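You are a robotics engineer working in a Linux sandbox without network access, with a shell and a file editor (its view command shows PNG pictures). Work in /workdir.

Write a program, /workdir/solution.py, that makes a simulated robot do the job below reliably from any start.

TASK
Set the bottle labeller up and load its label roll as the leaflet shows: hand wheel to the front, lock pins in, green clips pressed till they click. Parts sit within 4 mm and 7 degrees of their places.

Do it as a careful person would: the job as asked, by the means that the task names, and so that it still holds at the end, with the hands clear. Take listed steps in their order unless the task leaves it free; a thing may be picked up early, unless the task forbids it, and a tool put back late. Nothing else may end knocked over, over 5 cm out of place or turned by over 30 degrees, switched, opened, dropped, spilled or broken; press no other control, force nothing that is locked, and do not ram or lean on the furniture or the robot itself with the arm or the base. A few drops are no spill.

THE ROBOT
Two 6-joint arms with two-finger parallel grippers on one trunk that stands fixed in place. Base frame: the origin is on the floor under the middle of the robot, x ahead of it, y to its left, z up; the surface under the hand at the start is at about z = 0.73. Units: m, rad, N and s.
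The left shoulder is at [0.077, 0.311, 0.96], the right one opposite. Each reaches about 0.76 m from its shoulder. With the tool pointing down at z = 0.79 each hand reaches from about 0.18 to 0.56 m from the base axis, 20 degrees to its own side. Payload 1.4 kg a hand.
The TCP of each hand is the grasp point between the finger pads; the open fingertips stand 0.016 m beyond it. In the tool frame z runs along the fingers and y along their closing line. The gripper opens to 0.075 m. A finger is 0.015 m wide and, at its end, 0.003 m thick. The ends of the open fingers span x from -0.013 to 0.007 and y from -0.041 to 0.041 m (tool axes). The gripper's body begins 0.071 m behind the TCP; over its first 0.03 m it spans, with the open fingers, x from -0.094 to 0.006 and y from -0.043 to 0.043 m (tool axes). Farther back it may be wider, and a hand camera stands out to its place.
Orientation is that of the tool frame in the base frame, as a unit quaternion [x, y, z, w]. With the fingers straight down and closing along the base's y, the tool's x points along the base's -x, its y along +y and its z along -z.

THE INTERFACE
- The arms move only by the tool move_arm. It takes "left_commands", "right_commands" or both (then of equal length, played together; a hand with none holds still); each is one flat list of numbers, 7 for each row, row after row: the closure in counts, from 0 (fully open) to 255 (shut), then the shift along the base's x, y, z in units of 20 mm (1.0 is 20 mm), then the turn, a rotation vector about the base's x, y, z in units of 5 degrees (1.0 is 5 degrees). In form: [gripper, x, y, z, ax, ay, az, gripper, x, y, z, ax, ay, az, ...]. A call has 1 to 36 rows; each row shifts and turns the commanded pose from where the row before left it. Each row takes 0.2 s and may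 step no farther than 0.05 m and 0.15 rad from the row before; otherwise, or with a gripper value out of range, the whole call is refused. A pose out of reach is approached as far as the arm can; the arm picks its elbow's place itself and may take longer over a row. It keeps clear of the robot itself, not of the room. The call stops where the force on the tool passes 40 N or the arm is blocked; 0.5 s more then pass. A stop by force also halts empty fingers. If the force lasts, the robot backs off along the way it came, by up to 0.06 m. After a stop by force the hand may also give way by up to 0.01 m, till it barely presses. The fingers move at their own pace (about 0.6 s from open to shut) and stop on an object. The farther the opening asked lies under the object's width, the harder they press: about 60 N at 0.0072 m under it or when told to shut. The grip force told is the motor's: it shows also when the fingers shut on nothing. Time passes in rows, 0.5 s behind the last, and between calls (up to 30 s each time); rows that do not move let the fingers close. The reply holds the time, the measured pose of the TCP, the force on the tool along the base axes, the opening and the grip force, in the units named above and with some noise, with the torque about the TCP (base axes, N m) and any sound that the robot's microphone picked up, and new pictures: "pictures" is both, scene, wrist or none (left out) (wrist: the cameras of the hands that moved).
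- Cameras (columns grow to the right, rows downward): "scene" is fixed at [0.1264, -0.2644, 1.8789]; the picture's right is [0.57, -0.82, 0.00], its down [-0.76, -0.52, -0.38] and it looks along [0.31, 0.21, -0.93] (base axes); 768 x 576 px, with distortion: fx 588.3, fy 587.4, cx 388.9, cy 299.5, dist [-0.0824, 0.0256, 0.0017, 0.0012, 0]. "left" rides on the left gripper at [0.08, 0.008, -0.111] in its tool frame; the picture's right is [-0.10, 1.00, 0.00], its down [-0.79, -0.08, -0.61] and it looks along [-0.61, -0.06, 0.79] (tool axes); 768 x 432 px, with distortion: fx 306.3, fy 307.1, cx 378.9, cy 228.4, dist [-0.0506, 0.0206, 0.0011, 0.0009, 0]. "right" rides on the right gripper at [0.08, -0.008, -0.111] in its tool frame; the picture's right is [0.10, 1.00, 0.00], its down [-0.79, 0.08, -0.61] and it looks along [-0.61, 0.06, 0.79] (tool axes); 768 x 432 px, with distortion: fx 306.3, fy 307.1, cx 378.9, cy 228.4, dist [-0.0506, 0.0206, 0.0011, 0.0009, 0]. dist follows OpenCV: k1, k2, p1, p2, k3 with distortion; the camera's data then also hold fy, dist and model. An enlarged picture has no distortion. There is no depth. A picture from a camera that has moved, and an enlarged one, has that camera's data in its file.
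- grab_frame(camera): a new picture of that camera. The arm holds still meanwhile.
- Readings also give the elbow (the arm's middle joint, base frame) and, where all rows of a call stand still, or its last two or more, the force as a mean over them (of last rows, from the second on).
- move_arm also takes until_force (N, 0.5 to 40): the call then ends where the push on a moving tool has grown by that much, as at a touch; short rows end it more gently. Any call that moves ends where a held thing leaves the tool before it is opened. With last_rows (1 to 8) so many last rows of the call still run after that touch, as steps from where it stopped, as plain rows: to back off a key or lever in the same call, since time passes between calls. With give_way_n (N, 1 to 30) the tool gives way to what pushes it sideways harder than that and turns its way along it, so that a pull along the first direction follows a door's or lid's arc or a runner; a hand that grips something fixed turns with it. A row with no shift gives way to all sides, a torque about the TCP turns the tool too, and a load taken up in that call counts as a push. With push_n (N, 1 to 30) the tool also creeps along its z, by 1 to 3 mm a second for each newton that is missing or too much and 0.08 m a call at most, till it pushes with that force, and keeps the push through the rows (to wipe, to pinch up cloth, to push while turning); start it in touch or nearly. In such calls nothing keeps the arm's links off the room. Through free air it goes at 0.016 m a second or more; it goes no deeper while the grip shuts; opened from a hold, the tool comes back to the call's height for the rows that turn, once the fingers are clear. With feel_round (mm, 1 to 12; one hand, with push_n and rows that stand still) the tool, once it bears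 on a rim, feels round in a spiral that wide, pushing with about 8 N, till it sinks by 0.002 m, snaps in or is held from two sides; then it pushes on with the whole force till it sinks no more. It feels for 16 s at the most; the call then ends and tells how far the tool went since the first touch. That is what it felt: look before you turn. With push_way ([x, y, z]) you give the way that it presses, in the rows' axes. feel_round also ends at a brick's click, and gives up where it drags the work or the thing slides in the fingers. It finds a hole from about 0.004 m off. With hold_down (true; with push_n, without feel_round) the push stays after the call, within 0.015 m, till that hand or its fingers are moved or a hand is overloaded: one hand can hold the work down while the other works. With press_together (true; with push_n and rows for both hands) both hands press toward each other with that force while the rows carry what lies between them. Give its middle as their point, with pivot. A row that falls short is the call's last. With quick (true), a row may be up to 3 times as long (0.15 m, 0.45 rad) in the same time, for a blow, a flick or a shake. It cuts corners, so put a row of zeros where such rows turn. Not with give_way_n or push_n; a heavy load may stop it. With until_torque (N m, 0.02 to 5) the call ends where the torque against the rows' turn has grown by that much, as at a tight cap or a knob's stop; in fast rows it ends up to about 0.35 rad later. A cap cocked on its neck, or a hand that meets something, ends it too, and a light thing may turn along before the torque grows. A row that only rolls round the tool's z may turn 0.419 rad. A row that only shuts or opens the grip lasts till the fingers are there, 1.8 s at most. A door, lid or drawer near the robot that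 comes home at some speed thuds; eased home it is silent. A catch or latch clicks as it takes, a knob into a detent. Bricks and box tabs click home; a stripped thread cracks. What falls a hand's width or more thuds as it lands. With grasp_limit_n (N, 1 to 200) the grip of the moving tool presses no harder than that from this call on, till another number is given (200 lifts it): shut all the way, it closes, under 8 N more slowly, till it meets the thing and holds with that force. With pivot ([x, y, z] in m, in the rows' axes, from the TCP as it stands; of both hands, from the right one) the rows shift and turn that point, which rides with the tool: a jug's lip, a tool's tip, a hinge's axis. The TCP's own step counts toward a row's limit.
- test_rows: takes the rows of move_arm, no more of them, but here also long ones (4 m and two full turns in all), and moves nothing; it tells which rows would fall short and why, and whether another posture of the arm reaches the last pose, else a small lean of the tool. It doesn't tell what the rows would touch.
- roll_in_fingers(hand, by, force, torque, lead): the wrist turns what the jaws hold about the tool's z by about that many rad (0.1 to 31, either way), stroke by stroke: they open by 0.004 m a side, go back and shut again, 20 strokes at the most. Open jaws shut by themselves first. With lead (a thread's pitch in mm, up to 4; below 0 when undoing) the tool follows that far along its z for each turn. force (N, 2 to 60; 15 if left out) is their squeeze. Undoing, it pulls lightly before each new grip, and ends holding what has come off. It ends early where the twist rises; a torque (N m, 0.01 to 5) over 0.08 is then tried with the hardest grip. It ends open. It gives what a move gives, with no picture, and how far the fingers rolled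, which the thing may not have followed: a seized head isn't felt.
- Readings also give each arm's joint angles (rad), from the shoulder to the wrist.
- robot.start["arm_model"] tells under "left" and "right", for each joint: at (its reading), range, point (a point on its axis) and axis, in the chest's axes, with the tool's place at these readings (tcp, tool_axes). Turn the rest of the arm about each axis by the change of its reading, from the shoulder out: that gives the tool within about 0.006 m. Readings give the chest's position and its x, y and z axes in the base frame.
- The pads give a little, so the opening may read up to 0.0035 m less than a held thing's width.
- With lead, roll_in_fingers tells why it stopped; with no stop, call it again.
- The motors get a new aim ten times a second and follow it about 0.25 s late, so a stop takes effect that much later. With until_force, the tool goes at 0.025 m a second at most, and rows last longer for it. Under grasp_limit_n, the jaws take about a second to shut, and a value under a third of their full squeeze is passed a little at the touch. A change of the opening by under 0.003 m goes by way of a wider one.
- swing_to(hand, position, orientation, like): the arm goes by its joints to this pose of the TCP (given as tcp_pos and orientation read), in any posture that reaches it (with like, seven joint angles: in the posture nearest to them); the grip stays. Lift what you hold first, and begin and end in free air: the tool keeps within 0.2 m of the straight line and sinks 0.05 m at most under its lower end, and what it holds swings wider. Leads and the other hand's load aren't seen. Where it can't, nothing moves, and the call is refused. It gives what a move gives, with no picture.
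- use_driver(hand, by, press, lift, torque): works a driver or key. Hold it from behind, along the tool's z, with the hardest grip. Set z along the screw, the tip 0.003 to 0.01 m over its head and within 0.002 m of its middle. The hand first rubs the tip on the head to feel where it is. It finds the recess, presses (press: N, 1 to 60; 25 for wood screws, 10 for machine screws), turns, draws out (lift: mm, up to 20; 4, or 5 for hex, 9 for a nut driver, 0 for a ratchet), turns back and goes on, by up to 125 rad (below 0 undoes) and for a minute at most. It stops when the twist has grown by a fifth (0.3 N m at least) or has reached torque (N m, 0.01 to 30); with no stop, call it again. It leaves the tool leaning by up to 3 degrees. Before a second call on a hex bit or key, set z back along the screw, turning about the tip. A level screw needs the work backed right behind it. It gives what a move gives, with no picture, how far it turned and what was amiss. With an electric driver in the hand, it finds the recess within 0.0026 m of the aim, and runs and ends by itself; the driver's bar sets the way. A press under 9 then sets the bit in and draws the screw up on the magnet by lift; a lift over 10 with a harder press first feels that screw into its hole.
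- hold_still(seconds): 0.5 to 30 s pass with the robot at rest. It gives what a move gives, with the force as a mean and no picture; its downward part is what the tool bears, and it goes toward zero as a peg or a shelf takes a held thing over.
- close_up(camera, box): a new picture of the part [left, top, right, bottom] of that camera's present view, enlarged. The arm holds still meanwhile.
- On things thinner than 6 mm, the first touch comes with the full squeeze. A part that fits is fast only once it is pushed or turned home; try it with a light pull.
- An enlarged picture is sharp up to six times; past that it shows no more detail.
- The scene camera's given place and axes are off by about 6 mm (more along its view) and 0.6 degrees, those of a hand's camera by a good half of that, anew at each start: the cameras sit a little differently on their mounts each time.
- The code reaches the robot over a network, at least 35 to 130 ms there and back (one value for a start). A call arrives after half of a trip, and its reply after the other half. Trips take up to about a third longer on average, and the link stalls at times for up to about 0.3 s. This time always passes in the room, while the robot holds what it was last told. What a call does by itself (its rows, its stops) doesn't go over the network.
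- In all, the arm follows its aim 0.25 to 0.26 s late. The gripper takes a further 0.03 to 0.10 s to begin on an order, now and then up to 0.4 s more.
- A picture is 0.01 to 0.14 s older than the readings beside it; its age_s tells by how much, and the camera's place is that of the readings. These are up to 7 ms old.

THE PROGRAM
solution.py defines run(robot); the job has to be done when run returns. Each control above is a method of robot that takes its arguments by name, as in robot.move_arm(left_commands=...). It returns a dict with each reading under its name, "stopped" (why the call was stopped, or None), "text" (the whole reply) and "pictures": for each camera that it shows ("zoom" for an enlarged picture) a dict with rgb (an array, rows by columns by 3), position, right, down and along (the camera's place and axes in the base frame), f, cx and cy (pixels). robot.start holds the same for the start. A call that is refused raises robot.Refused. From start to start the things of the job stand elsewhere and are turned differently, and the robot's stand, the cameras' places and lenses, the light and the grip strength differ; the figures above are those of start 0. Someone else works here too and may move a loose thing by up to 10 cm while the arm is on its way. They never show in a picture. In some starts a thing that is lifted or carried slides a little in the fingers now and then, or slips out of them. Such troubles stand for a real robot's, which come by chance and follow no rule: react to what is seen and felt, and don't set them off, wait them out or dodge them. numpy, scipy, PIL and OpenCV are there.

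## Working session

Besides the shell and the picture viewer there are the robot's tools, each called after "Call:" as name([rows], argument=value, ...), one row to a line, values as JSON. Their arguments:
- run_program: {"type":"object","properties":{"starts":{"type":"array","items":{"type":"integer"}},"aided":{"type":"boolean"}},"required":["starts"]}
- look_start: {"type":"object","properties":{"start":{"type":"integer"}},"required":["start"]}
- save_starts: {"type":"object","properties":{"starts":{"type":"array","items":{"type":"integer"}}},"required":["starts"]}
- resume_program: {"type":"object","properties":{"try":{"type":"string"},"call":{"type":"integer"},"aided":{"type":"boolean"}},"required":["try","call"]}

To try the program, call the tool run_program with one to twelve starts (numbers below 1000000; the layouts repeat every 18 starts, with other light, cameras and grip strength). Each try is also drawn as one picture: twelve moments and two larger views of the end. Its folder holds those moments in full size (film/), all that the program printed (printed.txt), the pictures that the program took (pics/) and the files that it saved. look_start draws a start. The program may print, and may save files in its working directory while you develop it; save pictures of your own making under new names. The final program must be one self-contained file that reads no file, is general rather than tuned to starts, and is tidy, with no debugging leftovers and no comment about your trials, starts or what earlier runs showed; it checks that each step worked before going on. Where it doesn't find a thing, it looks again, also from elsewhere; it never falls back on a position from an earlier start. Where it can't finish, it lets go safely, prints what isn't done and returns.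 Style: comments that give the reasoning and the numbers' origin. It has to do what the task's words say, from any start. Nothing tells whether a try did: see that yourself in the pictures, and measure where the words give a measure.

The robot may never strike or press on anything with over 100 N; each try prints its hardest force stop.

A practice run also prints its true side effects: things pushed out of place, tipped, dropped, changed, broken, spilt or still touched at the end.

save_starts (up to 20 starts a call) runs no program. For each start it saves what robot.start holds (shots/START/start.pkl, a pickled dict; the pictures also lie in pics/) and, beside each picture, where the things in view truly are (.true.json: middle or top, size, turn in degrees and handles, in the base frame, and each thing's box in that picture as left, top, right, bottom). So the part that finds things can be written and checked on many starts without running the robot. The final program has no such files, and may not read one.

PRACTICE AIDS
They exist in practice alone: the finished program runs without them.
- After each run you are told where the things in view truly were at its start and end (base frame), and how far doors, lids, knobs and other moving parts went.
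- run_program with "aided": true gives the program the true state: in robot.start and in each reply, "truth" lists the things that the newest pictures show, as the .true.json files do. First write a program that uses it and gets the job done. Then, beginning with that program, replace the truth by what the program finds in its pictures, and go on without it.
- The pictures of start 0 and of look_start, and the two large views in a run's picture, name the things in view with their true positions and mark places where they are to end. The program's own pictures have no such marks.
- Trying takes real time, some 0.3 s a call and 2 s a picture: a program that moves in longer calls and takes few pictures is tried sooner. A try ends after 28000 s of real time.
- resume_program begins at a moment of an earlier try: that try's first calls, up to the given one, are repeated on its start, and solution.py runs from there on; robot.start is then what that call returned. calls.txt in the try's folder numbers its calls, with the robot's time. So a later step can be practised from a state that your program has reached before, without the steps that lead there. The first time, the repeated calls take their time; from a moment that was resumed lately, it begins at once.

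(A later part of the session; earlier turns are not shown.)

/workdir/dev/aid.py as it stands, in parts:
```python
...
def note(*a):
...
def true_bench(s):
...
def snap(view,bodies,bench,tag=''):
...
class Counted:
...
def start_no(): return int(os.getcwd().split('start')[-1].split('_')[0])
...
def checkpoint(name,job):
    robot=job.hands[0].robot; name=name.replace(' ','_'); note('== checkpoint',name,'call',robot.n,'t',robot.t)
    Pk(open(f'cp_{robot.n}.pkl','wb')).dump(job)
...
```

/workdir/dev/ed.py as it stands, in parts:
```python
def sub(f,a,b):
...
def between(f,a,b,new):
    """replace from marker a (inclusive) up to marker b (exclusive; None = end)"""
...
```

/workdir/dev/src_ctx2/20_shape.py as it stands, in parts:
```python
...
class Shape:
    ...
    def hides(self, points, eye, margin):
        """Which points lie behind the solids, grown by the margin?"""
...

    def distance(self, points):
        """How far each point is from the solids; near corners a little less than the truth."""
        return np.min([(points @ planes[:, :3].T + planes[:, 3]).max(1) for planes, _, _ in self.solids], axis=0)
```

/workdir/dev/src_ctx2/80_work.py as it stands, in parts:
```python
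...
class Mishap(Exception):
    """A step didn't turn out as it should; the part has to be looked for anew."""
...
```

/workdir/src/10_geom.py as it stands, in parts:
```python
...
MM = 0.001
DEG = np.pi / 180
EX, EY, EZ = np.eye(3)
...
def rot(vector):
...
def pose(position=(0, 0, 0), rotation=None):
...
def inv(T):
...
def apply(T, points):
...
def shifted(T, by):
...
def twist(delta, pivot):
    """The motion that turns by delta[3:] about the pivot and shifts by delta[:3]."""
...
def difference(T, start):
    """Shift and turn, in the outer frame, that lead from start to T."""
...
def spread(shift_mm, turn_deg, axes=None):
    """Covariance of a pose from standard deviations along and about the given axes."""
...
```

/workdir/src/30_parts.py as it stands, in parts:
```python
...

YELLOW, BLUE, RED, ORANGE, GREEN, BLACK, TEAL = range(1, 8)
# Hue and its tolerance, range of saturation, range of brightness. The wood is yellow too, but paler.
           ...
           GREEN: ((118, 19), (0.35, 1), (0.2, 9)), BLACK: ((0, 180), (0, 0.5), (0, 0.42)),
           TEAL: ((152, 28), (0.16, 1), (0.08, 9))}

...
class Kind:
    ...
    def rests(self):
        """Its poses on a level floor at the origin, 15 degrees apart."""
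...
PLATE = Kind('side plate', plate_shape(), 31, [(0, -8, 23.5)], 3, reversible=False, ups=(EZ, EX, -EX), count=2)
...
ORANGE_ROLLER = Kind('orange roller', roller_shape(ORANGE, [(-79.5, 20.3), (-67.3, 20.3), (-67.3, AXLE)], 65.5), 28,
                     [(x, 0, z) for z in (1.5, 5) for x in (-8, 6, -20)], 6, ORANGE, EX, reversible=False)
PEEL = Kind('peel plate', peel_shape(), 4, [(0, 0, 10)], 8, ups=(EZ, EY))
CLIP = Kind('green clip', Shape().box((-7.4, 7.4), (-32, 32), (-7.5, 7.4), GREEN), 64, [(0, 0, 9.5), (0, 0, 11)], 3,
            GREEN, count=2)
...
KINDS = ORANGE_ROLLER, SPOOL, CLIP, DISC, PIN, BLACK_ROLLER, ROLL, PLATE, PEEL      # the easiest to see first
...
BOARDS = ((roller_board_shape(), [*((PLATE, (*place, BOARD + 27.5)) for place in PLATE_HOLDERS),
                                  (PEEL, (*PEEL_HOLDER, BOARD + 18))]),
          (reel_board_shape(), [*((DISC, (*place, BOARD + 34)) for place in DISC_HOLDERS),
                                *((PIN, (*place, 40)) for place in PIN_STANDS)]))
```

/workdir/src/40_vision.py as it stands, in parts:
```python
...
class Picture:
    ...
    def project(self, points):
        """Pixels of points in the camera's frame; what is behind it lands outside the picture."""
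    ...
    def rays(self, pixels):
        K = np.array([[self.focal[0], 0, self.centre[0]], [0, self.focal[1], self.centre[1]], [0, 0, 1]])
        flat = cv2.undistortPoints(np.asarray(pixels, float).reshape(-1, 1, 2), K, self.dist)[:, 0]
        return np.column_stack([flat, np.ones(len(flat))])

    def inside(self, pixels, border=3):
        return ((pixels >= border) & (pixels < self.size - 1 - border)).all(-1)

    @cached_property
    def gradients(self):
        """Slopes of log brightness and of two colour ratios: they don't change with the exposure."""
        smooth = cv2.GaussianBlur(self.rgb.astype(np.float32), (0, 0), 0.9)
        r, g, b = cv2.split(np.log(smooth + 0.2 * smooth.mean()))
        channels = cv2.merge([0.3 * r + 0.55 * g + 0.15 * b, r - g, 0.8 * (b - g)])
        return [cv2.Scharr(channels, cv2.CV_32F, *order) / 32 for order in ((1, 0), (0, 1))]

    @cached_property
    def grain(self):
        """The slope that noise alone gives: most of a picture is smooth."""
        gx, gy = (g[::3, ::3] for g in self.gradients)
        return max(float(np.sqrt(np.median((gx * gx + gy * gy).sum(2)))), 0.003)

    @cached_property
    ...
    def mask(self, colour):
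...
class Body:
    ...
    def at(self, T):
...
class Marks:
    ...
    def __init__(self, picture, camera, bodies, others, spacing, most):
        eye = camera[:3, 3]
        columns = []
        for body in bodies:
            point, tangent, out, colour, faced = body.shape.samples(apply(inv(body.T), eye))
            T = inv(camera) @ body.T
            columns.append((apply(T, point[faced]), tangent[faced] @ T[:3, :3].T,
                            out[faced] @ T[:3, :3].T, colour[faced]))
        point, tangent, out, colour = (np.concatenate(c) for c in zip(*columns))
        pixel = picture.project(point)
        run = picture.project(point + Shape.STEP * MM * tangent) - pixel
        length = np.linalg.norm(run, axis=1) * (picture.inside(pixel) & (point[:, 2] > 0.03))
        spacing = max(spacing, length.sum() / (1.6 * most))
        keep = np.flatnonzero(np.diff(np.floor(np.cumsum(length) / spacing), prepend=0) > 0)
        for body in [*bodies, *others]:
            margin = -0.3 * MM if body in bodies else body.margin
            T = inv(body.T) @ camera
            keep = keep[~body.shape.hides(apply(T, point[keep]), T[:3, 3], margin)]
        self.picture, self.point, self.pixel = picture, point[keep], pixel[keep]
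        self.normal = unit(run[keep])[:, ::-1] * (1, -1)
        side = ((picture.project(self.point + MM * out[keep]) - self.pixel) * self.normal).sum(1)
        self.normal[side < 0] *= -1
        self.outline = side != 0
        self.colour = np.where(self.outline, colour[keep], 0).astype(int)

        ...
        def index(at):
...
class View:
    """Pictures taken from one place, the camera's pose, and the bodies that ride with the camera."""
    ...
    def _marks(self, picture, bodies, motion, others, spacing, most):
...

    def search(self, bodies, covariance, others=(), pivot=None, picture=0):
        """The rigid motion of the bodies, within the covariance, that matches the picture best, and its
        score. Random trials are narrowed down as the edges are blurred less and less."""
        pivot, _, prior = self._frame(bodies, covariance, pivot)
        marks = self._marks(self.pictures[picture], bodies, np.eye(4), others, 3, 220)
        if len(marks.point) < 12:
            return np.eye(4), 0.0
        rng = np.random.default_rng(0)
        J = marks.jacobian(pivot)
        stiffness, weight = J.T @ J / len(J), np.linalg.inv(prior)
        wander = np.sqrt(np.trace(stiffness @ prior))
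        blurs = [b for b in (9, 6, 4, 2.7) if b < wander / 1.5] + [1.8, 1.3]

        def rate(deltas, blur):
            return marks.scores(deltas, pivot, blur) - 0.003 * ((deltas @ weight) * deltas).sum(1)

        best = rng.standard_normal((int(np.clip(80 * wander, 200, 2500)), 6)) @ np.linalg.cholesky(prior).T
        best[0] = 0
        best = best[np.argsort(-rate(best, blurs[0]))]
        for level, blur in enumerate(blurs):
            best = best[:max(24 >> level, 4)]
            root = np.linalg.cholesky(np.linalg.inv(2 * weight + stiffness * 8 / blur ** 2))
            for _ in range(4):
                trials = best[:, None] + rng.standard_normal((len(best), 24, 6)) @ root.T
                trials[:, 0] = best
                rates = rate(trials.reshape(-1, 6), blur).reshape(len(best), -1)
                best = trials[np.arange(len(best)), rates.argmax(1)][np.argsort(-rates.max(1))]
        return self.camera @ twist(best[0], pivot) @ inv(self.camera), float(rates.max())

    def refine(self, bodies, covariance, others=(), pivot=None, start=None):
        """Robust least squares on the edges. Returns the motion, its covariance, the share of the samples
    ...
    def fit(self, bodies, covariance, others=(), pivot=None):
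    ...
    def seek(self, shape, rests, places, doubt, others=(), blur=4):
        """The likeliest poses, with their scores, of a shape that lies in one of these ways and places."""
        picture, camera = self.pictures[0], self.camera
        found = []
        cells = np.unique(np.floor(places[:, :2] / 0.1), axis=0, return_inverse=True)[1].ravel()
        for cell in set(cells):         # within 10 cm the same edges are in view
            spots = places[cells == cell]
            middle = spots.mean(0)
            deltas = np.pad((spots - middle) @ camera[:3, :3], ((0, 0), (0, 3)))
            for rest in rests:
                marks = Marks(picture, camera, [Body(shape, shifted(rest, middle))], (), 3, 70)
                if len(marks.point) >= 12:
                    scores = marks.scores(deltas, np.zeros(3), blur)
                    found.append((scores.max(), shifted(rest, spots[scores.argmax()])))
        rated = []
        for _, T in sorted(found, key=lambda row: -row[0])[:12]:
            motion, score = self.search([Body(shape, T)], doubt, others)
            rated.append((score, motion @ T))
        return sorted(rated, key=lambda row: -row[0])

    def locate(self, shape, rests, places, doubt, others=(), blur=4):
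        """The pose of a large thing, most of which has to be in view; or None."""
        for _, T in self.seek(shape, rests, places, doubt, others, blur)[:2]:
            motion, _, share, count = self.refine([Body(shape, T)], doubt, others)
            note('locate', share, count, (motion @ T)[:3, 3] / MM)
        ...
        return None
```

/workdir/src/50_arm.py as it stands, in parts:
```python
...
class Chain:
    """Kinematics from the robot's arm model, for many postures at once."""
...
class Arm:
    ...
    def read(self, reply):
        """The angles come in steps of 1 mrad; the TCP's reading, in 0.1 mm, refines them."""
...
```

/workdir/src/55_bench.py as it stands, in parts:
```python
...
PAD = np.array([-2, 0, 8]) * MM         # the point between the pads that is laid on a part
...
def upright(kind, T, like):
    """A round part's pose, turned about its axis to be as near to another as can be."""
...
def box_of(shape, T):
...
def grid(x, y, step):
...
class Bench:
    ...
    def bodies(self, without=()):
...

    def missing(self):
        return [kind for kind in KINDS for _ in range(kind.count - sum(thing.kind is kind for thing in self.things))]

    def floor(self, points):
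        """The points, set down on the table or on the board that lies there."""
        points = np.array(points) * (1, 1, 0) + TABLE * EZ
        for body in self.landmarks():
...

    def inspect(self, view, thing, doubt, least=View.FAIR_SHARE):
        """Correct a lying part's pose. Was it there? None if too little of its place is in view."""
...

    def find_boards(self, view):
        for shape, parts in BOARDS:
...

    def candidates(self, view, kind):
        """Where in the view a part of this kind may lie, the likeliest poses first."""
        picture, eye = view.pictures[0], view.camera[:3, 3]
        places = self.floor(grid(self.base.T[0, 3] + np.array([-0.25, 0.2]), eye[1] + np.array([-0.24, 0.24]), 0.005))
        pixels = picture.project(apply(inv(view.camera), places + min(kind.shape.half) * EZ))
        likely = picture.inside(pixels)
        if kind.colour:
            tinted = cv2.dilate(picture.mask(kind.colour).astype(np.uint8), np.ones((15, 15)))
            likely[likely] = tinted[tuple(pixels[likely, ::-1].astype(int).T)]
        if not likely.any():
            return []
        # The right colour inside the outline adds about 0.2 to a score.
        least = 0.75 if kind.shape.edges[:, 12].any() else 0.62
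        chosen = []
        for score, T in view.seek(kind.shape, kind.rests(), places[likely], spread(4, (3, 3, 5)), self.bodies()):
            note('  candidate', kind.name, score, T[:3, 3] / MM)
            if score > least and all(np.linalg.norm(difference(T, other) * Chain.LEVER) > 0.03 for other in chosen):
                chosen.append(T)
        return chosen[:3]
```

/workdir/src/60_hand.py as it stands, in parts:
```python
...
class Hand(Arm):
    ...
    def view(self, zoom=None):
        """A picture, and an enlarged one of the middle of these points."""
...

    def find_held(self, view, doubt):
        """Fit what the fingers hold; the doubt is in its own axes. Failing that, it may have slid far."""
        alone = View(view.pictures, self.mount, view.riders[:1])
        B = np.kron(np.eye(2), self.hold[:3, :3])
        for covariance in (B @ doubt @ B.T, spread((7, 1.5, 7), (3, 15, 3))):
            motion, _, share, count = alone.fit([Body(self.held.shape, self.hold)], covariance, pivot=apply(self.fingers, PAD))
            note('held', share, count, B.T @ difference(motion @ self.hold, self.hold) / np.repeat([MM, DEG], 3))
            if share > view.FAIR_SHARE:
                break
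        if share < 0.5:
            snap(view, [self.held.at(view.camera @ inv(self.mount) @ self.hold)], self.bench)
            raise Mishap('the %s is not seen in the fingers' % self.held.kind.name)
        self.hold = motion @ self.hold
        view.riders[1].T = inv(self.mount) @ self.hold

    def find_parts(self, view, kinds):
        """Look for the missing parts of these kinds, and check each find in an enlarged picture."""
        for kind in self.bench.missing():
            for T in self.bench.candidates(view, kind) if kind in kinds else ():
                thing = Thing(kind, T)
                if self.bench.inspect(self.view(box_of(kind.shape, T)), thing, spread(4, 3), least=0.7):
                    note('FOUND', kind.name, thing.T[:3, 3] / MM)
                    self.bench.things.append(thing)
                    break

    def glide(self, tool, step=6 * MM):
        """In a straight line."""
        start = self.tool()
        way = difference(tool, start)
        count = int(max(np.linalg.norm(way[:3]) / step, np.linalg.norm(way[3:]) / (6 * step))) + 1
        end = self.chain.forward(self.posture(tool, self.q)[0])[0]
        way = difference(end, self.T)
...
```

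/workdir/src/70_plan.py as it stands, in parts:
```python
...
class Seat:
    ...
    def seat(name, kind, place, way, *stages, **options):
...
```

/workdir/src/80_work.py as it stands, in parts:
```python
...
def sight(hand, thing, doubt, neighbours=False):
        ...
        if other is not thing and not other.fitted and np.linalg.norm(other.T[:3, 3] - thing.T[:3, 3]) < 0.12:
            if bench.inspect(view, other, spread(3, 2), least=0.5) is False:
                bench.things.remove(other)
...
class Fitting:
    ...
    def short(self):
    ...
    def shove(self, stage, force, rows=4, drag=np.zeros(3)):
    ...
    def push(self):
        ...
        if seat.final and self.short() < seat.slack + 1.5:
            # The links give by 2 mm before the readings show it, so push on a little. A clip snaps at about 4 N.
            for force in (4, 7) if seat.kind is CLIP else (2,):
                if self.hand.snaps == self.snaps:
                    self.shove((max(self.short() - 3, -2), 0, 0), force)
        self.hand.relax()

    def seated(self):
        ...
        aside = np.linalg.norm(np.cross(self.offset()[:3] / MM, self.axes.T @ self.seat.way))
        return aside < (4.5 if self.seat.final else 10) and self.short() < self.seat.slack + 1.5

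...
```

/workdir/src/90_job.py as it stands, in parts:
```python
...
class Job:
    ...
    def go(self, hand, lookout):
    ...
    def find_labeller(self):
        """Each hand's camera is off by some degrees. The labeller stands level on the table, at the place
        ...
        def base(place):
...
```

```bash
cd /workdir; PYTHONPATH=dev python3 - <<'E'
from ed import *
# visible share
between('src/40_vision.py','        length = np.linalg.norm(run, axis=1) * (picture','        self.picture, self.point, self.pixel','''        whole = np.linalg.norm(run, axis=1)
        length = whole * (picture.inside(pixel) & (point[:, 2] > 0.03))
        spacing = max(spacing, length.sum() / (1.6 * most))
        keep = np.flatnonzero(np.diff(np.floor(np.cumsum(length) / spacing), prepend=0) > 0)

        def clear_of(hiding, keep, margin=None):
            for body in hiding:
                T = inv(body.T) @ camera
                keep = keep[~body.shape.hides(apply(T, point[keep]), T[:3, 3], margin or body.margin)]
            return keep

        shown = clear_of(bodies, keep, -0.3 * MM)
        keep = clear_of(others, shown)
        self.seen = np.mean(length > 0) * len(keep) / max(len(shown), 1)       # the share that is in plain view
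''')
sub('src/40_vision.py','''        whole = np.linalg.norm(run, axis=1)
        length = whole * (picture''','''        length = np.linalg.norm(run, axis=1) * (picture''')
sub('src/40_vision.py','''        return self.camera @ twist(best[0], pivot) @ inv(self.camera), float(rates.max())''','''        # A few edges match anywhere, so what is mostly hidden scores less.
        return self.camera @ twist(best[0], pivot) @ inv(self.camera), float(rates.max()) * min(marks.seen / 0.6, 1)''')
sub('src/40_vision.py','''    def search(self, bodies,''','''    def seen(self, body, others):
        return self._marks(self.pictures[0], [body], np.eye(4), others, 2, 200).seen

    def clear(self, points, others):
        """Which points are in the picture and not hidden?"""
        clear = self.pictures[0].inside(self.pictures[0].project(apply(inv(self.camera), points)))
        for body in [*others, *(rider.at(self.camera @ rider.T) for rider in self.riders)]:
            T = inv(body.T)
            clear[clear] = ~body.shape.hides(apply(T, points[clear]), apply(T, self.camera[:3, 3]), body.margin)
        return clear

    def tint(self, body, others, colour):
        """How much of what is seen of a body has this colour."""
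        points = apply(body.T, body.shape.filling)
        picture = self.pictures[-1]
        pixels = picture.project(apply(inv(self.camera), points[self.clear(points, others)]))
        pixels = pixels[picture.inside(pixels)].round().astype(int)
        return picture.mask(colour)[pixels[:, 1], pixels[:, 0]].sum() / max(len(pixels), 20)

    def search(self, bodies,''')
between('src/40_vision.py','        rated = []\n','    def locate','''        rated = []
        for coarse, T in sorted(found, key=lambda row: -row[0])[:10]:
            if coarse > 0.45:
                motion, score = self.search([Body(shape, T)], doubt, others)
                note('  seek', coarse, score, (motion @ T)[:3, 3] / MM)
                rated.append((score, motion @ T))
        return sorted(rated, key=lambda row: -row[0])

''')
sub('src/20_shape.py','''    def distance(self, points):''','''    @cached_property
    def filling(self):
        """Points spread through the solids."""
        points = self.middle + self.half * np.random.default_rng(0).uniform(-1, 1, (600, 3))
        return points[self.distance(points) < -0.5 * MM]

    def distance(self, points):''')
sub('src/30_parts.py','YELLOW, BLUE, RED, ORANGE, GREEN, BLACK, TEAL = range(1, 8)','YELLOW, BLUE, RED, ORANGE, GREEN, BLACK, TEAL, WHITE = range(1, 9)')
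sub('src/30_parts.py','''TEAL: ((152, 28), (0.16, 1), (0.08, 9))}''','''TEAL: ((152, 28), (0.16, 1), (0.08, 9)), WHITE: ((0, 180), (0, 0.36), (0.75, 9))}''')
between('src/55_bench.py','    def inspect(','    def find_boards','''    def inspect(self, view, thing, doubt, least=View.FAIR_SHARE, seen=0.25):
        """Correct a lying part's pose. Was it there? None if less than that share of it is in view."""
        kind, others = thing.kind, self.bodies([thing])
        if view.seen(thing, others) < seen:
            return None
        if kind is PEEL and thing.T[2, 2] > 0.9:
            # It is seen edge on, which tells little of its height and tilt; but what it stands on fixes them.
            known = spread((50, 50, 0.5), (50, 0.3, 50), thing.T[:3, :3])
            doubt = np.linalg.inv(np.linalg.inv(doubt) + np.linalg.inv(known))
        ways = [thing]
        if kind in (PLATE, ORANGE_ROLLER) and not thing.fitted:
            ways.append(thing.at(thing.T @ pose(rotation=rot(np.pi * EZ))))
        (start, score), body = max(((view.search([way], doubt, others), way) for way in ways), key=lambda row: row[0][1])
        motion, _, share, count = view.refine([body], doubt, others, start=start)
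        T = upright(kind, motion @ body.T, body.T)
        note('sight', kind.name, share, count, 'score', score, 'seen', view.seen(thing.at(T), others), 'tint',
             *(view.tint(thing.at(T), others, c) for c in (kind.colour or WHITE, WHITE)), T[:3, 3] / MM,
             difference(T, thing.T) / np.repeat([MM, DEG], 3))
        if share > least:
            # One view tells distance poorly. What seems sunk into the floor is in truth nearer to the camera.
            corners, ray = apply(T, kind.shape.corners), view.camera[:3, 3] - T[:3, 3]
            thing.T = shifted(T, ray / ray[2] * max(np.max(self.floor(corners)[:, 2] - corners[:, 2]) - 2 * MM, 0))
        return bool(share > least)

''')
between('src/55_bench.py','    def candidates(',None,'''    def candidates(self, view, kind):
        """Where in the view a part of this kind may lie, the likeliest poses first."""
        picture, eye = view.pictures[0], view.camera[:3, 3]
        places = self.floor(grid(self.base.T[0, 3] + np.array([-0.25, 0.2]), eye[1] + np.array([-0.24, 0.24]), 0.005))
        middles = places + min(kind.shape.half) * EZ
        likely = view.clear(middles, ())
        if kind.colour:
            tinted = cv2.dilate(picture.mask(kind.colour).astype(np.uint8), np.ones((15, 15)))
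            likely[likely] = tinted[tuple(picture.project(apply(inv(view.camera), middles[likely]))[:, ::-1].astype(int).T)]
        if not likely.any():
            return []
        # The right colour inside the outline adds about 0.2 to a score.
        least = 0.75 if kind.shape.edges[:, 12].any() else 0.62
        chosen = []
        for score, T in view.seek(kind.shape, kind.rests(), places[likely], spread(4, (3, 3, 5)), self.bodies()):
            if score > least and all(np.linalg.norm(difference(T, other) * Chain.LEVER) > 0.03 for other in chosen):
                chosen.append(T)
        return chosen[:4]

    def overlaps(self, thing):
        """Would the part be inside something else?"""
        points = apply(thing.T, thing.shape.filling)
        return any(np.mean(body.shape.distance(apply(inv(body.T), points)) < 0) > 0.2 for body in self.bodies())


''') if False else None
s=open('src/55_bench.py').read(); i=s.index('    def candidates(')
open('src/55_bench.py','w').write(s[:i]+'''    def candidates(self, view, kind):
        """Where in the view a part of this kind may lie, the likeliest poses first."""
        picture, eye = view.pictures[0], view.camera[:3, 3]
        places = self.floor(grid(self.base.T[0, 3] + np.array([-0.25, 0.2]), eye[1] + np.array([-0.24, 0.24]), 0.005))
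        middles = places + min(kind.shape.half) * EZ
        likely = view.clear(middles, ())
        if kind.colour:
            tinted = cv2.dilate(picture.mask(kind.colour).astype(np.uint8), np.ones((15, 15)))
            likely[likely] = tinted[tuple(picture.project(apply(inv(view.camera), middles[likely]))[:, ::-1].astype(int).T)]
        if not likely.any():
            return []
        # The right colour inside the outline adds about 0.2 to a score.
        least = 0.75 if kind.shape.edges[:, 12].any() else 0.62
        chosen = []
        for score, T in view.seek(kind.shape, kind.rests(), places[likely], spread(4, (3, 3, 5)), self.bodies()):
            if score > least and all(np.linalg.norm(difference(T, other) * Chain.LEVER) > 0.03 for other in chosen):
                chosen.append(T)
        return chosen[:4]

    def overlaps(self, thing):
        """Would the part be inside something else?"""
        points = apply(thing.T, thing.shape.filling)
        return any(np.mean(body.shape.distance(apply(inv(body.T), points)) < 0) > 0.25 for body in self.bodies())


''')
between('src/55_bench.py','    def missing(','    def floor','''    def missing(self):
        """The kinds of which not all are found. What stands in holders comes with its board."""
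        awaited = [kind for shape, parts in BOARDS if all(board.shape is not shape for board in self.boards) for kind, _ in parts]
        return [kind for kind in KINDS if kind not in awaited and sum(thing.kind is kind for thing in self.things) < kind.count]

''')
between('src/60_hand.py','    def find_held(','    def glide(','''    def find_held(self, view, doubt):
        """Fit what the fingers hold; the doubt is in its own axes. If that matches poorly, it may have slid far."""
        tool = view.camera @ inv(self.mount)
        alone = View(view.pictures, self.mount, view.riders[:1])
        others = [Body(body.shape, inv(tool) @ body.T, 1.5 * MM) for body in self.bench.bodies([self.held])]
        B = np.kron(np.eye(2), self.hold[:3, :3])
        best = 0, self.hold
        for hold, covariance, edge in ((self.hold, B @ doubt @ B.T, 0),
                                       (self.fingers @ inv(self.grip), spread((6, 1.5, 6), (3, 12, 3)), 0.08)):
            if best[0] < 0.78:
                motion, _, share, count = alone.fit([Body(self.held.shape, hold)], covariance, others, apply(self.fingers, PAD))
                note('held', share, count, B.T @ difference(motion @ hold, self.hold) / np.repeat([MM, DEG], 3))
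                best = max(best, (share - edge, motion @ hold), key=lambda row: row[0])
        if best[0] < 0.45:
            snap(view, [self.held.at(tool @ self.hold)], self.bench)
            raise Mishap('the %s is not seen in the fingers' % self.held.kind.name)
        self.hold = best[1]
        view.riders[1].T = inv(self.mount) @ self.hold

    def find_parts(self, view, kinds):
        """Look for the missing parts of these kinds, and check each find in an enlarged picture."""
        bench = self.bench
        for kind in (kind for kind in bench.missing() if kind in kinds):
            note(' looking for', kind.name)
            for thing in (Thing(kind, T) for T in bench.candidates(view, kind)):
                if kind in bench.missing() and not bench.overlaps(thing):
                    if bench.inspect(self.view(box_of(kind.shape, thing.T)), thing, spread(4, 3), least=0.7, seen=0.55):
                        note('FOUND', kind.name, thing.T[:3, 3] / MM, is_true(thing))
                        bench.things.append(thing)

''')
sub('src/80_work.py','spread(3, 2), least=0.5)','spread(3, 2), least=0.5, seen=0.7)')
sub('src/80_work.py','''            # The links give by 2 mm before the readings show it, so push on a little. A clip snaps at about 4 N.
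            for force in (4, 7) if seat.kind is CLIP else (2,):
                if self.hand.snaps == self.snaps:
                    self.shove((max(self.short() - 3, -2), 0, 0), force)
''','''            # The links give by 2 mm before the readings show it, so push on a little.
            self.shove((max(self.short() - 3, -2), 0, 0), 4 if seat.kind is CLIP else 2)
''')
sub('src/80_work.py','''        return aside < (4.5 if self.seat.final else 10) and''','''        return aside < (10 if not self.seat.final else 6.5 if self.seat.kind is CLIP else 4.5) and''')
E
cat >> dev/aid.py <<'E'
def is_true(thing):
    if 'start' not in os.getcwd(): return ''
    d=min(np.linalg.norm(t.T[:3,3]-thing.T[:3,3]) for t in true_bench(start_no()).things if t.kind is thing.kind)
    return 'TRUE' if d<.03 else 'FALSE? %.0f'%(d*1e3)
def profiled(f):
    def g(robot):
        import cProfile
        p=cProfile.Profile(time.process_time); p.enable()
        try: f(robot)
        finally: p.disable(); p.dump_stats('prof.out')
    return g
E
sed -i "s/'t',robot.t)/'t',robot.t,'cpu %.0f'%time.process_time(),time.strftime('%H:%M:%S'))/" dev/aid.py
cat > dev/e5.py <<'E'
@guarded
@profiled
def run(robot):
    note({k:v for k,v in os.environ.items() if 'THREAD' in k},cv2.getNumThreads())
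    j=Job(Counted(robot))
    for hand in j.hands: j.go(hand, j.LOOKOUTS[0])
    j.find_labeller(); j.search(KINDS); checkpoint('survey',j); note('MISSING',[k.name for k in j.bench.missing()],len(j.bench.boards))
E
./build.sh dev/aid.py dev/e5.py; cat dev/ed.py
```

```text
def sub(f,a,b):
    f='/workdir/'+f; s=open(f).read(); assert s.count(a)==1,(f,a,s.count(a)); open(f,'w').write(s.replace(a,b))
def between(f,a,b,new):
    """replace from marker a (inclusive) up to marker b (exclusive; None = end)"""
    f='/workdir/'+f; s=open(f).read(); assert s.count(a)==1,(f,a,s.count(a)); i=s.index(a); j=len(s) if b is None else s.index(b,i+len(a)); open(f,'w').write(s[:i]+new+s[j:])
```

Call:
run_program(starts=[0,1,2,3,5,13,15,16], aided=true)

```text
start 0: the program ran to its end; ended at 77 s after 30 calls; force stops 0; side effects: none; picture: runs/024_start0/film.png
truly, at the start (base frame, m): yellow guide disc middle [0.345, 0.457, 0.772], turned -91.0 degrees; yellow guide disc middle [0.425, 0.456, 0.772], turned -91.0 degrees; label roll middle [0.363, 0.352, 0.766], turned -91.0 degrees; blue take-up spool middle [0.585, 0.304, 0.755], turned 19.0 degrees; red lock pin middle [0.535, 0.479, 0.77], turned -91.0 degrees; red lock pin middle [0.535, 0.424, 0.77], turned -91.0 degrees; side plate middle [0.5, -0.28, 0.765], turned -90.0 degrees; side plate middle [0.558, -0.28, 0.765], turned -90.0 degrees; orange drive roller middle [0.391, -0.275, 0.755], turned -85.0 degrees; black roller middle [0.392, -0.386, 0.744], turned 110.0 degrees; white peel plate middle [0.38, -0.173, 0.756], turned -90.0 degrees; green axle clip middle [0.5, -0.177, 0.745], turned -90.0 degrees; green axle clip middle [0.558, -0.177, 0.745], turned -90.0 degrees; reel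 board middle [0.449, 0.406, 0.748], turned -91.0 degrees; pink cleaning cloth middle [0.38, 0.673, 0.755]; roller board middle [0.44, -0.245, 0.74], turned -90.0 degrees
truly, at the end (base frame, m): yellow guide disc middle [0.345, 0.457, 0.772], turned -91.0 degrees; yellow guide disc middle [0.425, 0.456, 0.772], turned -91.0 degrees; label roll middle [0.363, 0.352, 0.766], turned -91.0 degrees; blue take-up spool middle [0.585, 0.304, 0.755], turned 19.0 degrees; red lock pin middle [0.535, 0.479, 0.77], turned -91.0 degrees; red lock pin middle [0.535, 0.424, 0.77], turned -91.0 degrees; side plate middle [0.5, -0.28, 0.765], turned -90.0 degrees; side plate middle [0.558, -0.28, 0.765], turned -90.0 degrees; orange drive roller middle [0.391, -0.275, 0.755], turned -85.0 degrees; black roller middle [0.392, -0.386, 0.744], turned 110.0 degrees; white peel plate middle [0.38, -0.173, 0.756], turned -90.0 degrees; green axle clip middle [0.5, -0.177, 0.745], turned -90.0 degrees; green axle clip middle [0.558, -0.177, 0.745], turned -90.0 degrees; reel board middle [0.449, 0.406, 0.748], turned -91.0 degrees; roller board middle [0.44, -0.245, 0.74], turned -90.0 degrees; pink cleaning cloth middle [0.38, 0.673, 0.755]

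start 1: the program ran to its end; ended at 115 s after 54 calls; force stops 0; side effects: none; picture: runs/024_start1/film.png
truly, at the start (base frame, m): yellow guide disc middle [0.389, 0.324, 0.772], turned -87.0 degrees; yellow guide disc middle [0.469, 0.327, 0.772], turned -87.0 degrees; label roll middle [0.489, 0.235, 0.767], turned -153.0 degrees; blue take-up spool middle [0.34, 0.108, 0.75], turned 167.0 degrees; red lock pin middle [0.578, 0.357, 0.77], turned -87.0 degrees; red lock pin middle [0.58, 0.302, 0.77], turned -87.0 degrees; side plate middle [0.55, -0.38, 0.765], turned -90.0 degrees; side plate middle [0.608, -0.38, 0.765], turned -90.0 degrees; orange drive roller middle [0.48, -0.45, 0.752], turned 155.0 degrees; black roller middle [0.351, -0.05, 0.744], turned 19.0 degrees; white peel plate middle [0.43, -0.273, 0.756], turned -90.0 degrees; green axle clip middle [0.55, -0.277, 0.745], turned -90.0 degrees; green axle clip middle [0.614, -0.247, 0.745], turned 59.0 degrees; labeller base middle [0.52, -0.025, 0.782], turned -90.0 degrees; reel board middle [0.496, 0.278, 0.748], turned -87.0 degrees; roller board middle [0.49, -0.345, 0.74], turned -90.0 degrees
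truly, at the end (base frame, m): yellow guide disc middle [0.389, 0.324, 0.772], turned -87.0 degrees; yellow guide disc middle [0.469, 0.327, 0.772], turned -87.0 degrees; label roll middle [0.489, 0.235, 0.767], turned -153.0 degrees; blue take-up spool middle [0.34, 0.108, 0.75], turned 167.0 degrees; red lock pin middle [0.578, 0.357, 0.77], turned -87.0 degrees; red lock pin middle [0.58, 0.302, 0.77], turned -87.0 degrees; side plate middle [0.55, -0.38, 0.765], turned -90.0 degrees; side plate middle [0.608, -0.38, 0.765], turned -90.0 degrees; orange drive roller middle [0.48, -0.45, 0.752], turned 155.0 degrees; black roller middle [0.351, -0.05, 0.744], turned 19.0 degrees; white peel plate middle [0.43, -0.273, 0.756], turned -90.0 degrees; green axle clip middle [0.55, -0.277, 0.745], turned -90.0 degrees; green axle clip middle [0.614, -0.247, 0.745], turned 59.0 degrees; roller board middle [0.49, -0.345, 0.74], turned -90.0 degrees; pink cleaning cloth middle [0.43, 0.573, 0.755]; reel board middle [0.496, 0.278, 0.748], turned -87.0 degrees

start 2: the program ran to its end; ended at 132 s after 56 calls; force stops 0; side effects: none; picture: runs/024_start2/film.png
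truly, at the start (base frame, m): yellow guide disc middle [0.387, 0.361, 0.772], turned -93.0 degrees; yellow guide disc middle [0.467, 0.357, 0.772], turned -93.0 degrees; label roll middle [0.424, 0.304, 0.766], turned -86.0 degrees; blue take-up spool middle [0.377, 0.05, 0.75], turned -58.0 degrees; red lock pin middle [0.578, 0.376, 0.77], turned -93.0 degrees; red lock pin middle [0.575, 0.321, 0.77], turned -93.0 degrees; side plate middle [0.539, -0.378, 0.765], turned -88.0 degrees; side plate middle [0.597, -0.376, 0.765], turned -88.0 degrees; orange drive roller middle [0.654, -0.415, 0.747], turned -2.0 degrees; black roller middle [0.452, -0.444, 0.752], turned 103.0 degrees; white peel plate middle [0.414, -0.276, 0.756], turned -88.0 degrees; green axle clip middle [0.534, -0.275, 0.745], turned -88.0 degrees; green axle clip middle [0.592, -0.273, 0.745], turned -88.0 degrees; pink cleaning cloth middle [0.43, 0.573, 0.755]; reel board middle [0.489, 0.305, 0.748], turned -93.0 degrees; washing tray middle [0.52, 0.57, 0.742], turned -90.0 degrees
truly, at the end (base frame, m): yellow guide disc middle [0.387, 0.361, 0.772], turned -93.0 degrees; yellow guide disc middle [0.467, 0.357, 0.772], turned -93.0 degrees; label roll middle [0.424, 0.304, 0.766], turned -86.0 degrees; blue take-up spool middle [0.377, 0.05, 0.75], turned -58.0 degrees; red lock pin middle [0.578, 0.376, 0.77], turned -93.0 degrees; red lock pin middle [0.575, 0.321, 0.77], turned -93.0 degrees; side plate middle [0.539, -0.378, 0.765], turned -88.0 degrees; side plate middle [0.597, -0.376, 0.765], turned -88.0 degrees; orange drive roller middle [0.654, -0.415, 0.747], turned -2.0 degrees; black roller middle [0.452, -0.444, 0.752], turned 103.0 degrees; white peel plate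 middle [0.414, -0.276, 0.756], turned -88.0 degrees; green axle clip middle [0.534, -0.275, 0.745], turned -88.0 degrees; green axle clip middle [0.592, -0.273, 0.745], turned -88.0 degrees; pink cleaning cloth middle [0.43, 0.573, 0.755]; reel board middle [0.489, 0.305, 0.748], turned -93.0 degrees; roller board middle [0.477, -0.346, 0.74], turned -88.0 degrees

start 3: the program ran to its end; ended at 84 s after 32 calls; force stops 0; side effects: none; picture: runs/024_start3/film.png
truly, at the start (base frame, m): yellow guide disc middle [0.428, 0.287, 0.772], turned -94.0 degrees; yellow guide disc middle [0.508, 0.281, 0.772], turned -94.0 degrees; label roll middle [0.467, 0.175, 0.766], turned 66.0 degrees; blue take-up spool middle [0.37, -0.001, 0.75], turned -44.0 degrees; red lock pin middle [0.619, 0.297, 0.77], turned -94.0 degrees; red lock pin middle [0.615, 0.242, 0.77], turned -94.0 degrees; side plate middle [0.55, -0.48, 0.765], turned -90.0 degrees; side plate middle [0.608, -0.48, 0.765], turned -90.0 degrees; orange drive roller middle [0.394, -0.592, 0.747], turned -54.0 degrees; black roller middle [0.318, -0.442, 0.744], turned 0.0 degrees; white peel plate middle [0.43, -0.373, 0.756], turned -90.0 degrees; green axle clip middle [0.539, -0.345, 0.745], turned 77.0 degrees; green axle clip middle [0.615, -0.351, 0.745], turned 135.0 degrees; labeller base middle [0.52, -0.125, 0.782], turned -90.0 degrees; roller board middle [0.49, -0.445, 0.74], turned -90.0 degrees; reel board middle [0.529, 0.229, 0.748], turned -94.0 degrees
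truly, at the end (base frame, m): yellow guide disc middle [0.428, 0.287, 0.772], turned -94.0 degrees; yellow guide disc middle [0.508, 0.281, 0.772], turned -94.0 degrees; label roll middle [0.467, 0.175, 0.766], turned 66.0 degrees; blue take-up spool middle [0.37, -0.001, 0.75], turned -44.0 degrees; red lock pin middle [0.619, 0.297, 0.77], turned -94.0 degrees; red lock pin middle [0.615, 0.242, 0.77], turned -94.0 degrees; side plate middle [0.55, -0.48, 0.765], turned -90.0 degrees; side plate middle [0.608, -0.48, 0.765], turned -90.0 degrees; orange drive roller middle [0.394, -0.592, 0.747], turned -54.0 degrees; black roller middle [0.318, -0.442, 0.744], turned 0.0 degrees; white peel plate middle [0.43, -0.373, 0.756], turned -90.0 degrees; green axle clip middle [0.539, -0.345, 0.745], turned 77.0 degrees; green axle clip middle [0.615, -0.351, 0.745], turned 135.0 degrees; pink cleaning cloth middle [0.43, 0.473, 0.755]; roller board middle [0.49, -0.445, 0.74], turned -90.0 degrees; washing tray middle [0.52, 0.47, 0.742], turned -90.0 degrees

start 5: the program ran to its end; ended at 122 s after 54 calls; force stops 0; side effects: none; picture: runs/024_start5/film.png
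truly, at the start (base frame, m): yellow guide disc middle [0.401, 0.285, 0.772], turned -95.0 degrees; yellow guide disc middle [0.481, 0.278, 0.772], turned -95.0 degrees; label roll middle [0.413, 0.178, 0.766], turned -95.0 degrees; blue take-up spool middle [0.613, 0.185, 0.758], turned 150.0 degrees; red lock pin middle [0.592, 0.295, 0.77], turned -95.0 degrees; red lock pin middle [0.588, 0.24, 0.77], turned -95.0 degrees; side plate middle [0.55, -0.48, 0.765], turned -90.0 degrees; side plate middle [0.608, -0.48, 0.765], turned -90.0 degrees; orange drive roller middle [0.382, -0.59, 0.75], turned -169.0 degrees; black roller middle [0.386, -0.229, 0.744], turned 18.0 degrees; white peel plate middle [0.43, -0.373, 0.756], turned -90.0 degrees; green axle clip middle [0.554, -0.354, 0.745], turned -107.0 degrees; green axle clip middle [0.608, -0.377, 0.745], turned -90.0 degrees; pink cleaning cloth middle [0.43, 0.473, 0.755]; washing tray middle [0.52, 0.47, 0.742], turned -90.0 degrees; reel board middle [0.502, 0.227, 0.748], turned -95.0 degrees
truly, at the end (base frame, m): yellow guide disc middle [0.401, 0.285, 0.772], turned -95.0 degrees; yellow guide disc middle [0.481, 0.278, 0.772], turned -95.0 degrees; label roll middle [0.413, 0.178, 0.766], turned -95.0 degrees; blue take-up spool middle [0.613, 0.185, 0.758], turned 150.0 degrees; red lock pin middle [0.592, 0.295, 0.77], turned -95.0 degrees; red lock pin middle [0.588, 0.24, 0.77], turned -95.0 degrees; side plate middle [0.55, -0.48, 0.765], turned -90.0 degrees; side plate middle [0.608, -0.48, 0.765], turned -90.0 degrees; orange drive roller middle [0.382, -0.59, 0.75], turned -169.0 degrees; black roller middle [0.386, -0.229, 0.744], turned 18.0 degrees; white peel plate middle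 [0.43, -0.373, 0.756], turned -90.0 degrees; green axle clip middle [0.554, -0.354, 0.745], turned -107.0 degrees; green axle clip middle [0.608, -0.377, 0.745], turned -90.0 degrees; roller board middle [0.49, -0.445, 0.74], turned -90.0 degrees; pink cleaning cloth middle [0.43, 0.473, 0.755]; washing tray middle [0.52, 0.47, 0.742], turned -90.0 degrees

start 13: the program ran to its end; ended at 133 s after 60 calls; force stops 0; side effects: none; picture: runs/024_start13/film.png
truly, at the start (base frame, m): yellow guide disc middle [0.387, 0.252, 0.772], turned -89.0 degrees; yellow guide disc middle [0.467, 0.253, 0.772], turned -89.0 degrees; label roll middle [0.409, 0.147, 0.766], turned -89.0 degrees; blue take-up spool middle [0.481, 0.156, 0.758], turned -61.0 degrees; red lock pin middle [0.577, 0.28, 0.77], turned -89.0 degrees; red lock pin middle [0.578, 0.225, 0.77], turned -89.0 degrees; side plate middle [0.536, -0.482, 0.765], turned -88.0 degrees; side plate middle [0.594, -0.48, 0.765], turned -88.0 degrees; orange drive roller middle [0.443, -0.56, 0.752], turned 30.0 degrees; black roller middle [0.363, -0.296, 0.744], turned 176.0 degrees; white peel plate middle [0.413, -0.378, 0.756], turned -88.0 degrees; green axle clip middle [0.533, -0.379, 0.745], turned -88.0 degrees; green axle clip middle [0.591, -0.377, 0.745], turned -88.0 degrees; pink cleaning cloth middle [0.43, 0.473, 0.755]; washing tray middle [0.52, 0.47, 0.742], turned -90.0 degrees; reel board middle [0.493, 0.203, 0.748], turned -89.0 degrees
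truly, at the end (base frame, m): yellow guide disc middle [0.387, 0.252, 0.772], turned -89.0 degrees; yellow guide disc middle [0.467, 0.253, 0.772], turned -89.0 degrees; label roll middle [0.409, 0.147, 0.766], turned -89.0 degrees; blue take-up spool middle [0.481, 0.156, 0.758], turned -61.0 degrees; red lock pin middle [0.577, 0.28, 0.77], turned -89.0 degrees; red lock pin middle [0.578, 0.225, 0.77], turned -89.0 degrees; side plate middle [0.536, -0.482, 0.765], turned -88.0 degrees; side plate middle [0.594, -0.48, 0.765], turned -88.0 degrees; orange drive roller middle [0.443, -0.56, 0.752], turned 30.0 degrees; black roller middle [0.363, -0.296, 0.744], turned 176.0 degrees; white peel plate middle [0.413, -0.378, 0.756], turned -88.0 degrees; green axle clip middle [0.533, -0.379, 0.745], turned -88.0 degrees; green axle clip middle [0.591, -0.377, 0.745], turned -88.0 degrees; pink cleaning cloth middle [0.43, 0.473, 0.755]; roller board middle [0.475, -0.449, 0.74], turned -88.0 degrees; washing tray middle [0.52, 0.47, 0.742], turned -90.0 degrees

start 15: the program ran to its end; ended at 79 s after 30 calls; force stops 0; side effects: none; picture: runs/024_start15/film.png
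truly, at the start (base frame, m): yellow guide disc middle [0.4, 0.302, 0.772], turned -89.0 degrees; yellow guide disc middle [0.48, 0.303, 0.772], turned -89.0 degrees; label roll middle [0.482, 0.219, 0.766], turned 138.0 degrees; blue take-up spool middle [0.377, 0.055, 0.75], turned 6.0 degrees; red lock pin middle [0.59, 0.329, 0.77], turned -89.0 degrees; red lock pin middle [0.591, 0.274, 0.77], turned -89.0 degrees; side plate middle [0.554, -0.427, 0.765], turned -86.0 degrees; side plate middle [0.611, -0.424, 0.765], turned -86.0 degrees; orange drive roller middle [0.434, -0.462, 0.76], turned -86.0 degrees; black roller middle [0.401, -0.531, 0.744], turned -91.0 degrees; white peel plate middle [0.427, -0.329, 0.756], turned -86.0 degrees; green axle clip middle [0.552, -0.311, 0.745], turned 50.0 degrees; green axle clip middle [0.605, -0.321, 0.745], turned -86.0 degrees; pink cleaning cloth middle [0.43, 0.523, 0.755]; roller board middle [0.491, -0.396, 0.74], turned -86.0 degrees; reel board middle [0.506, 0.253, 0.748], turned -89.0 degrees
truly, at the end (base frame, m): yellow guide disc middle [0.4, 0.302, 0.772], turned -89.0 degrees; yellow guide disc middle [0.48, 0.303, 0.772], turned -89.0 degrees; label roll middle [0.482, 0.219, 0.766], turned 138.0 degrees; blue take-up spool middle [0.377, 0.055, 0.75], turned 6.0 degrees; red lock pin middle [0.59, 0.329, 0.77], turned -89.0 degrees; red lock pin middle [0.591, 0.274, 0.77], turned -89.0 degrees; side plate middle [0.554, -0.427, 0.765], turned -86.0 degrees; side plate middle [0.611, -0.424, 0.765], turned -86.0 degrees; orange drive roller middle [0.434, -0.462, 0.76], turned -86.0 degrees; black roller middle [0.401, -0.531, 0.744], turned -91.0 degrees; white peel plate middle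 [0.427, -0.329, 0.756], turned -86.0 degrees; green axle clip middle [0.552, -0.311, 0.745], turned 50.0 degrees; green axle clip middle [0.605, -0.321, 0.745], turned -86.0 degrees; pink cleaning cloth middle [0.43, 0.523, 0.755]; roller board middle [0.491, -0.396, 0.74], turned -86.0 degrees; washing tray middle [0.52, 0.52, 0.742], turned -90.0 degrees

start 16: the program ran to its end; ended at 118 s after 66 calls; force stops 0; side effects: none; picture: runs/024_start16/film.png
truly, at the start (base frame, m): yellow guide disc middle [0.4, 0.32, 0.772], turned -90.0 degrees; yellow guide disc middle [0.48, 0.32, 0.772], turned -90.0 degrees; label roll middle [0.42, 0.215, 0.766], turned -90.0 degrees; blue take-up spool middle [0.504, 0.202, 0.758], turned -150.0 degrees; red lock pin middle [0.59, 0.345, 0.77], turned -90.0 degrees; red lock pin middle [0.59, 0.29, 0.77], turned -90.0 degrees; side plate middle [0.55, -0.38, 0.765], turned -90.0 degrees; side plate middle [0.608, -0.38, 0.765], turned -90.0 degrees; orange drive roller middle [0.423, -0.459, 0.75], turned -103.0 degrees; black roller middle [0.32, -0.29, 0.744], turned 3.0 degrees; white peel plate middle [0.43, -0.273, 0.756], turned -90.0 degrees; green axle clip middle [0.545, -0.258, 0.745], turned -113.0 degrees; green axle clip middle [0.608, -0.277, 0.745], turned -90.0 degrees; pink cleaning cloth middle [0.43, 0.573, 0.755]; roller board middle [0.49, -0.345, 0.74], turned -90.0 degrees; washing tray middle [0.52, 0.57, 0.742], turned -90.0 degrees
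truly, at the end (base frame, m): yellow guide disc middle [0.4, 0.32, 0.772], turned -90.0 degrees; yellow guide disc middle [0.48, 0.32, 0.772], turned -90.0 degrees; label roll middle [0.42, 0.215, 0.766], turned -90.0 degrees; blue take-up spool middle [0.504, 0.202, 0.758], turned -150.0 degrees; red lock pin middle [0.59, 0.345, 0.77], turned -90.0 degrees; red lock pin middle [0.59, 0.29, 0.77], turned -90.0 degrees; side plate middle [0.55, -0.38, 0.765], turned -90.0 degrees; side plate middle [0.608, -0.38, 0.765], turned -90.0 degrees; orange drive roller middle [0.423, -0.459, 0.75], turned -103.0 degrees; black roller middle [0.32, -0.29, 0.744], turned 3.0 degrees; white peel plate middle [0.43, -0.273, 0.756], turned -90.0 degrees; green axle clip middle [0.545, -0.258, 0.745], turned -113.0 degrees; green axle clip middle [0.608, -0.277, 0.745], turned -90.0 degrees; roller board middle [0.49, -0.345, 0.74], turned -90.0 degrees; pink cleaning cloth middle [0.43, 0.573, 0.755]; reel board middle [0.505, 0.27, 0.748], turned -90.0 degrees
```

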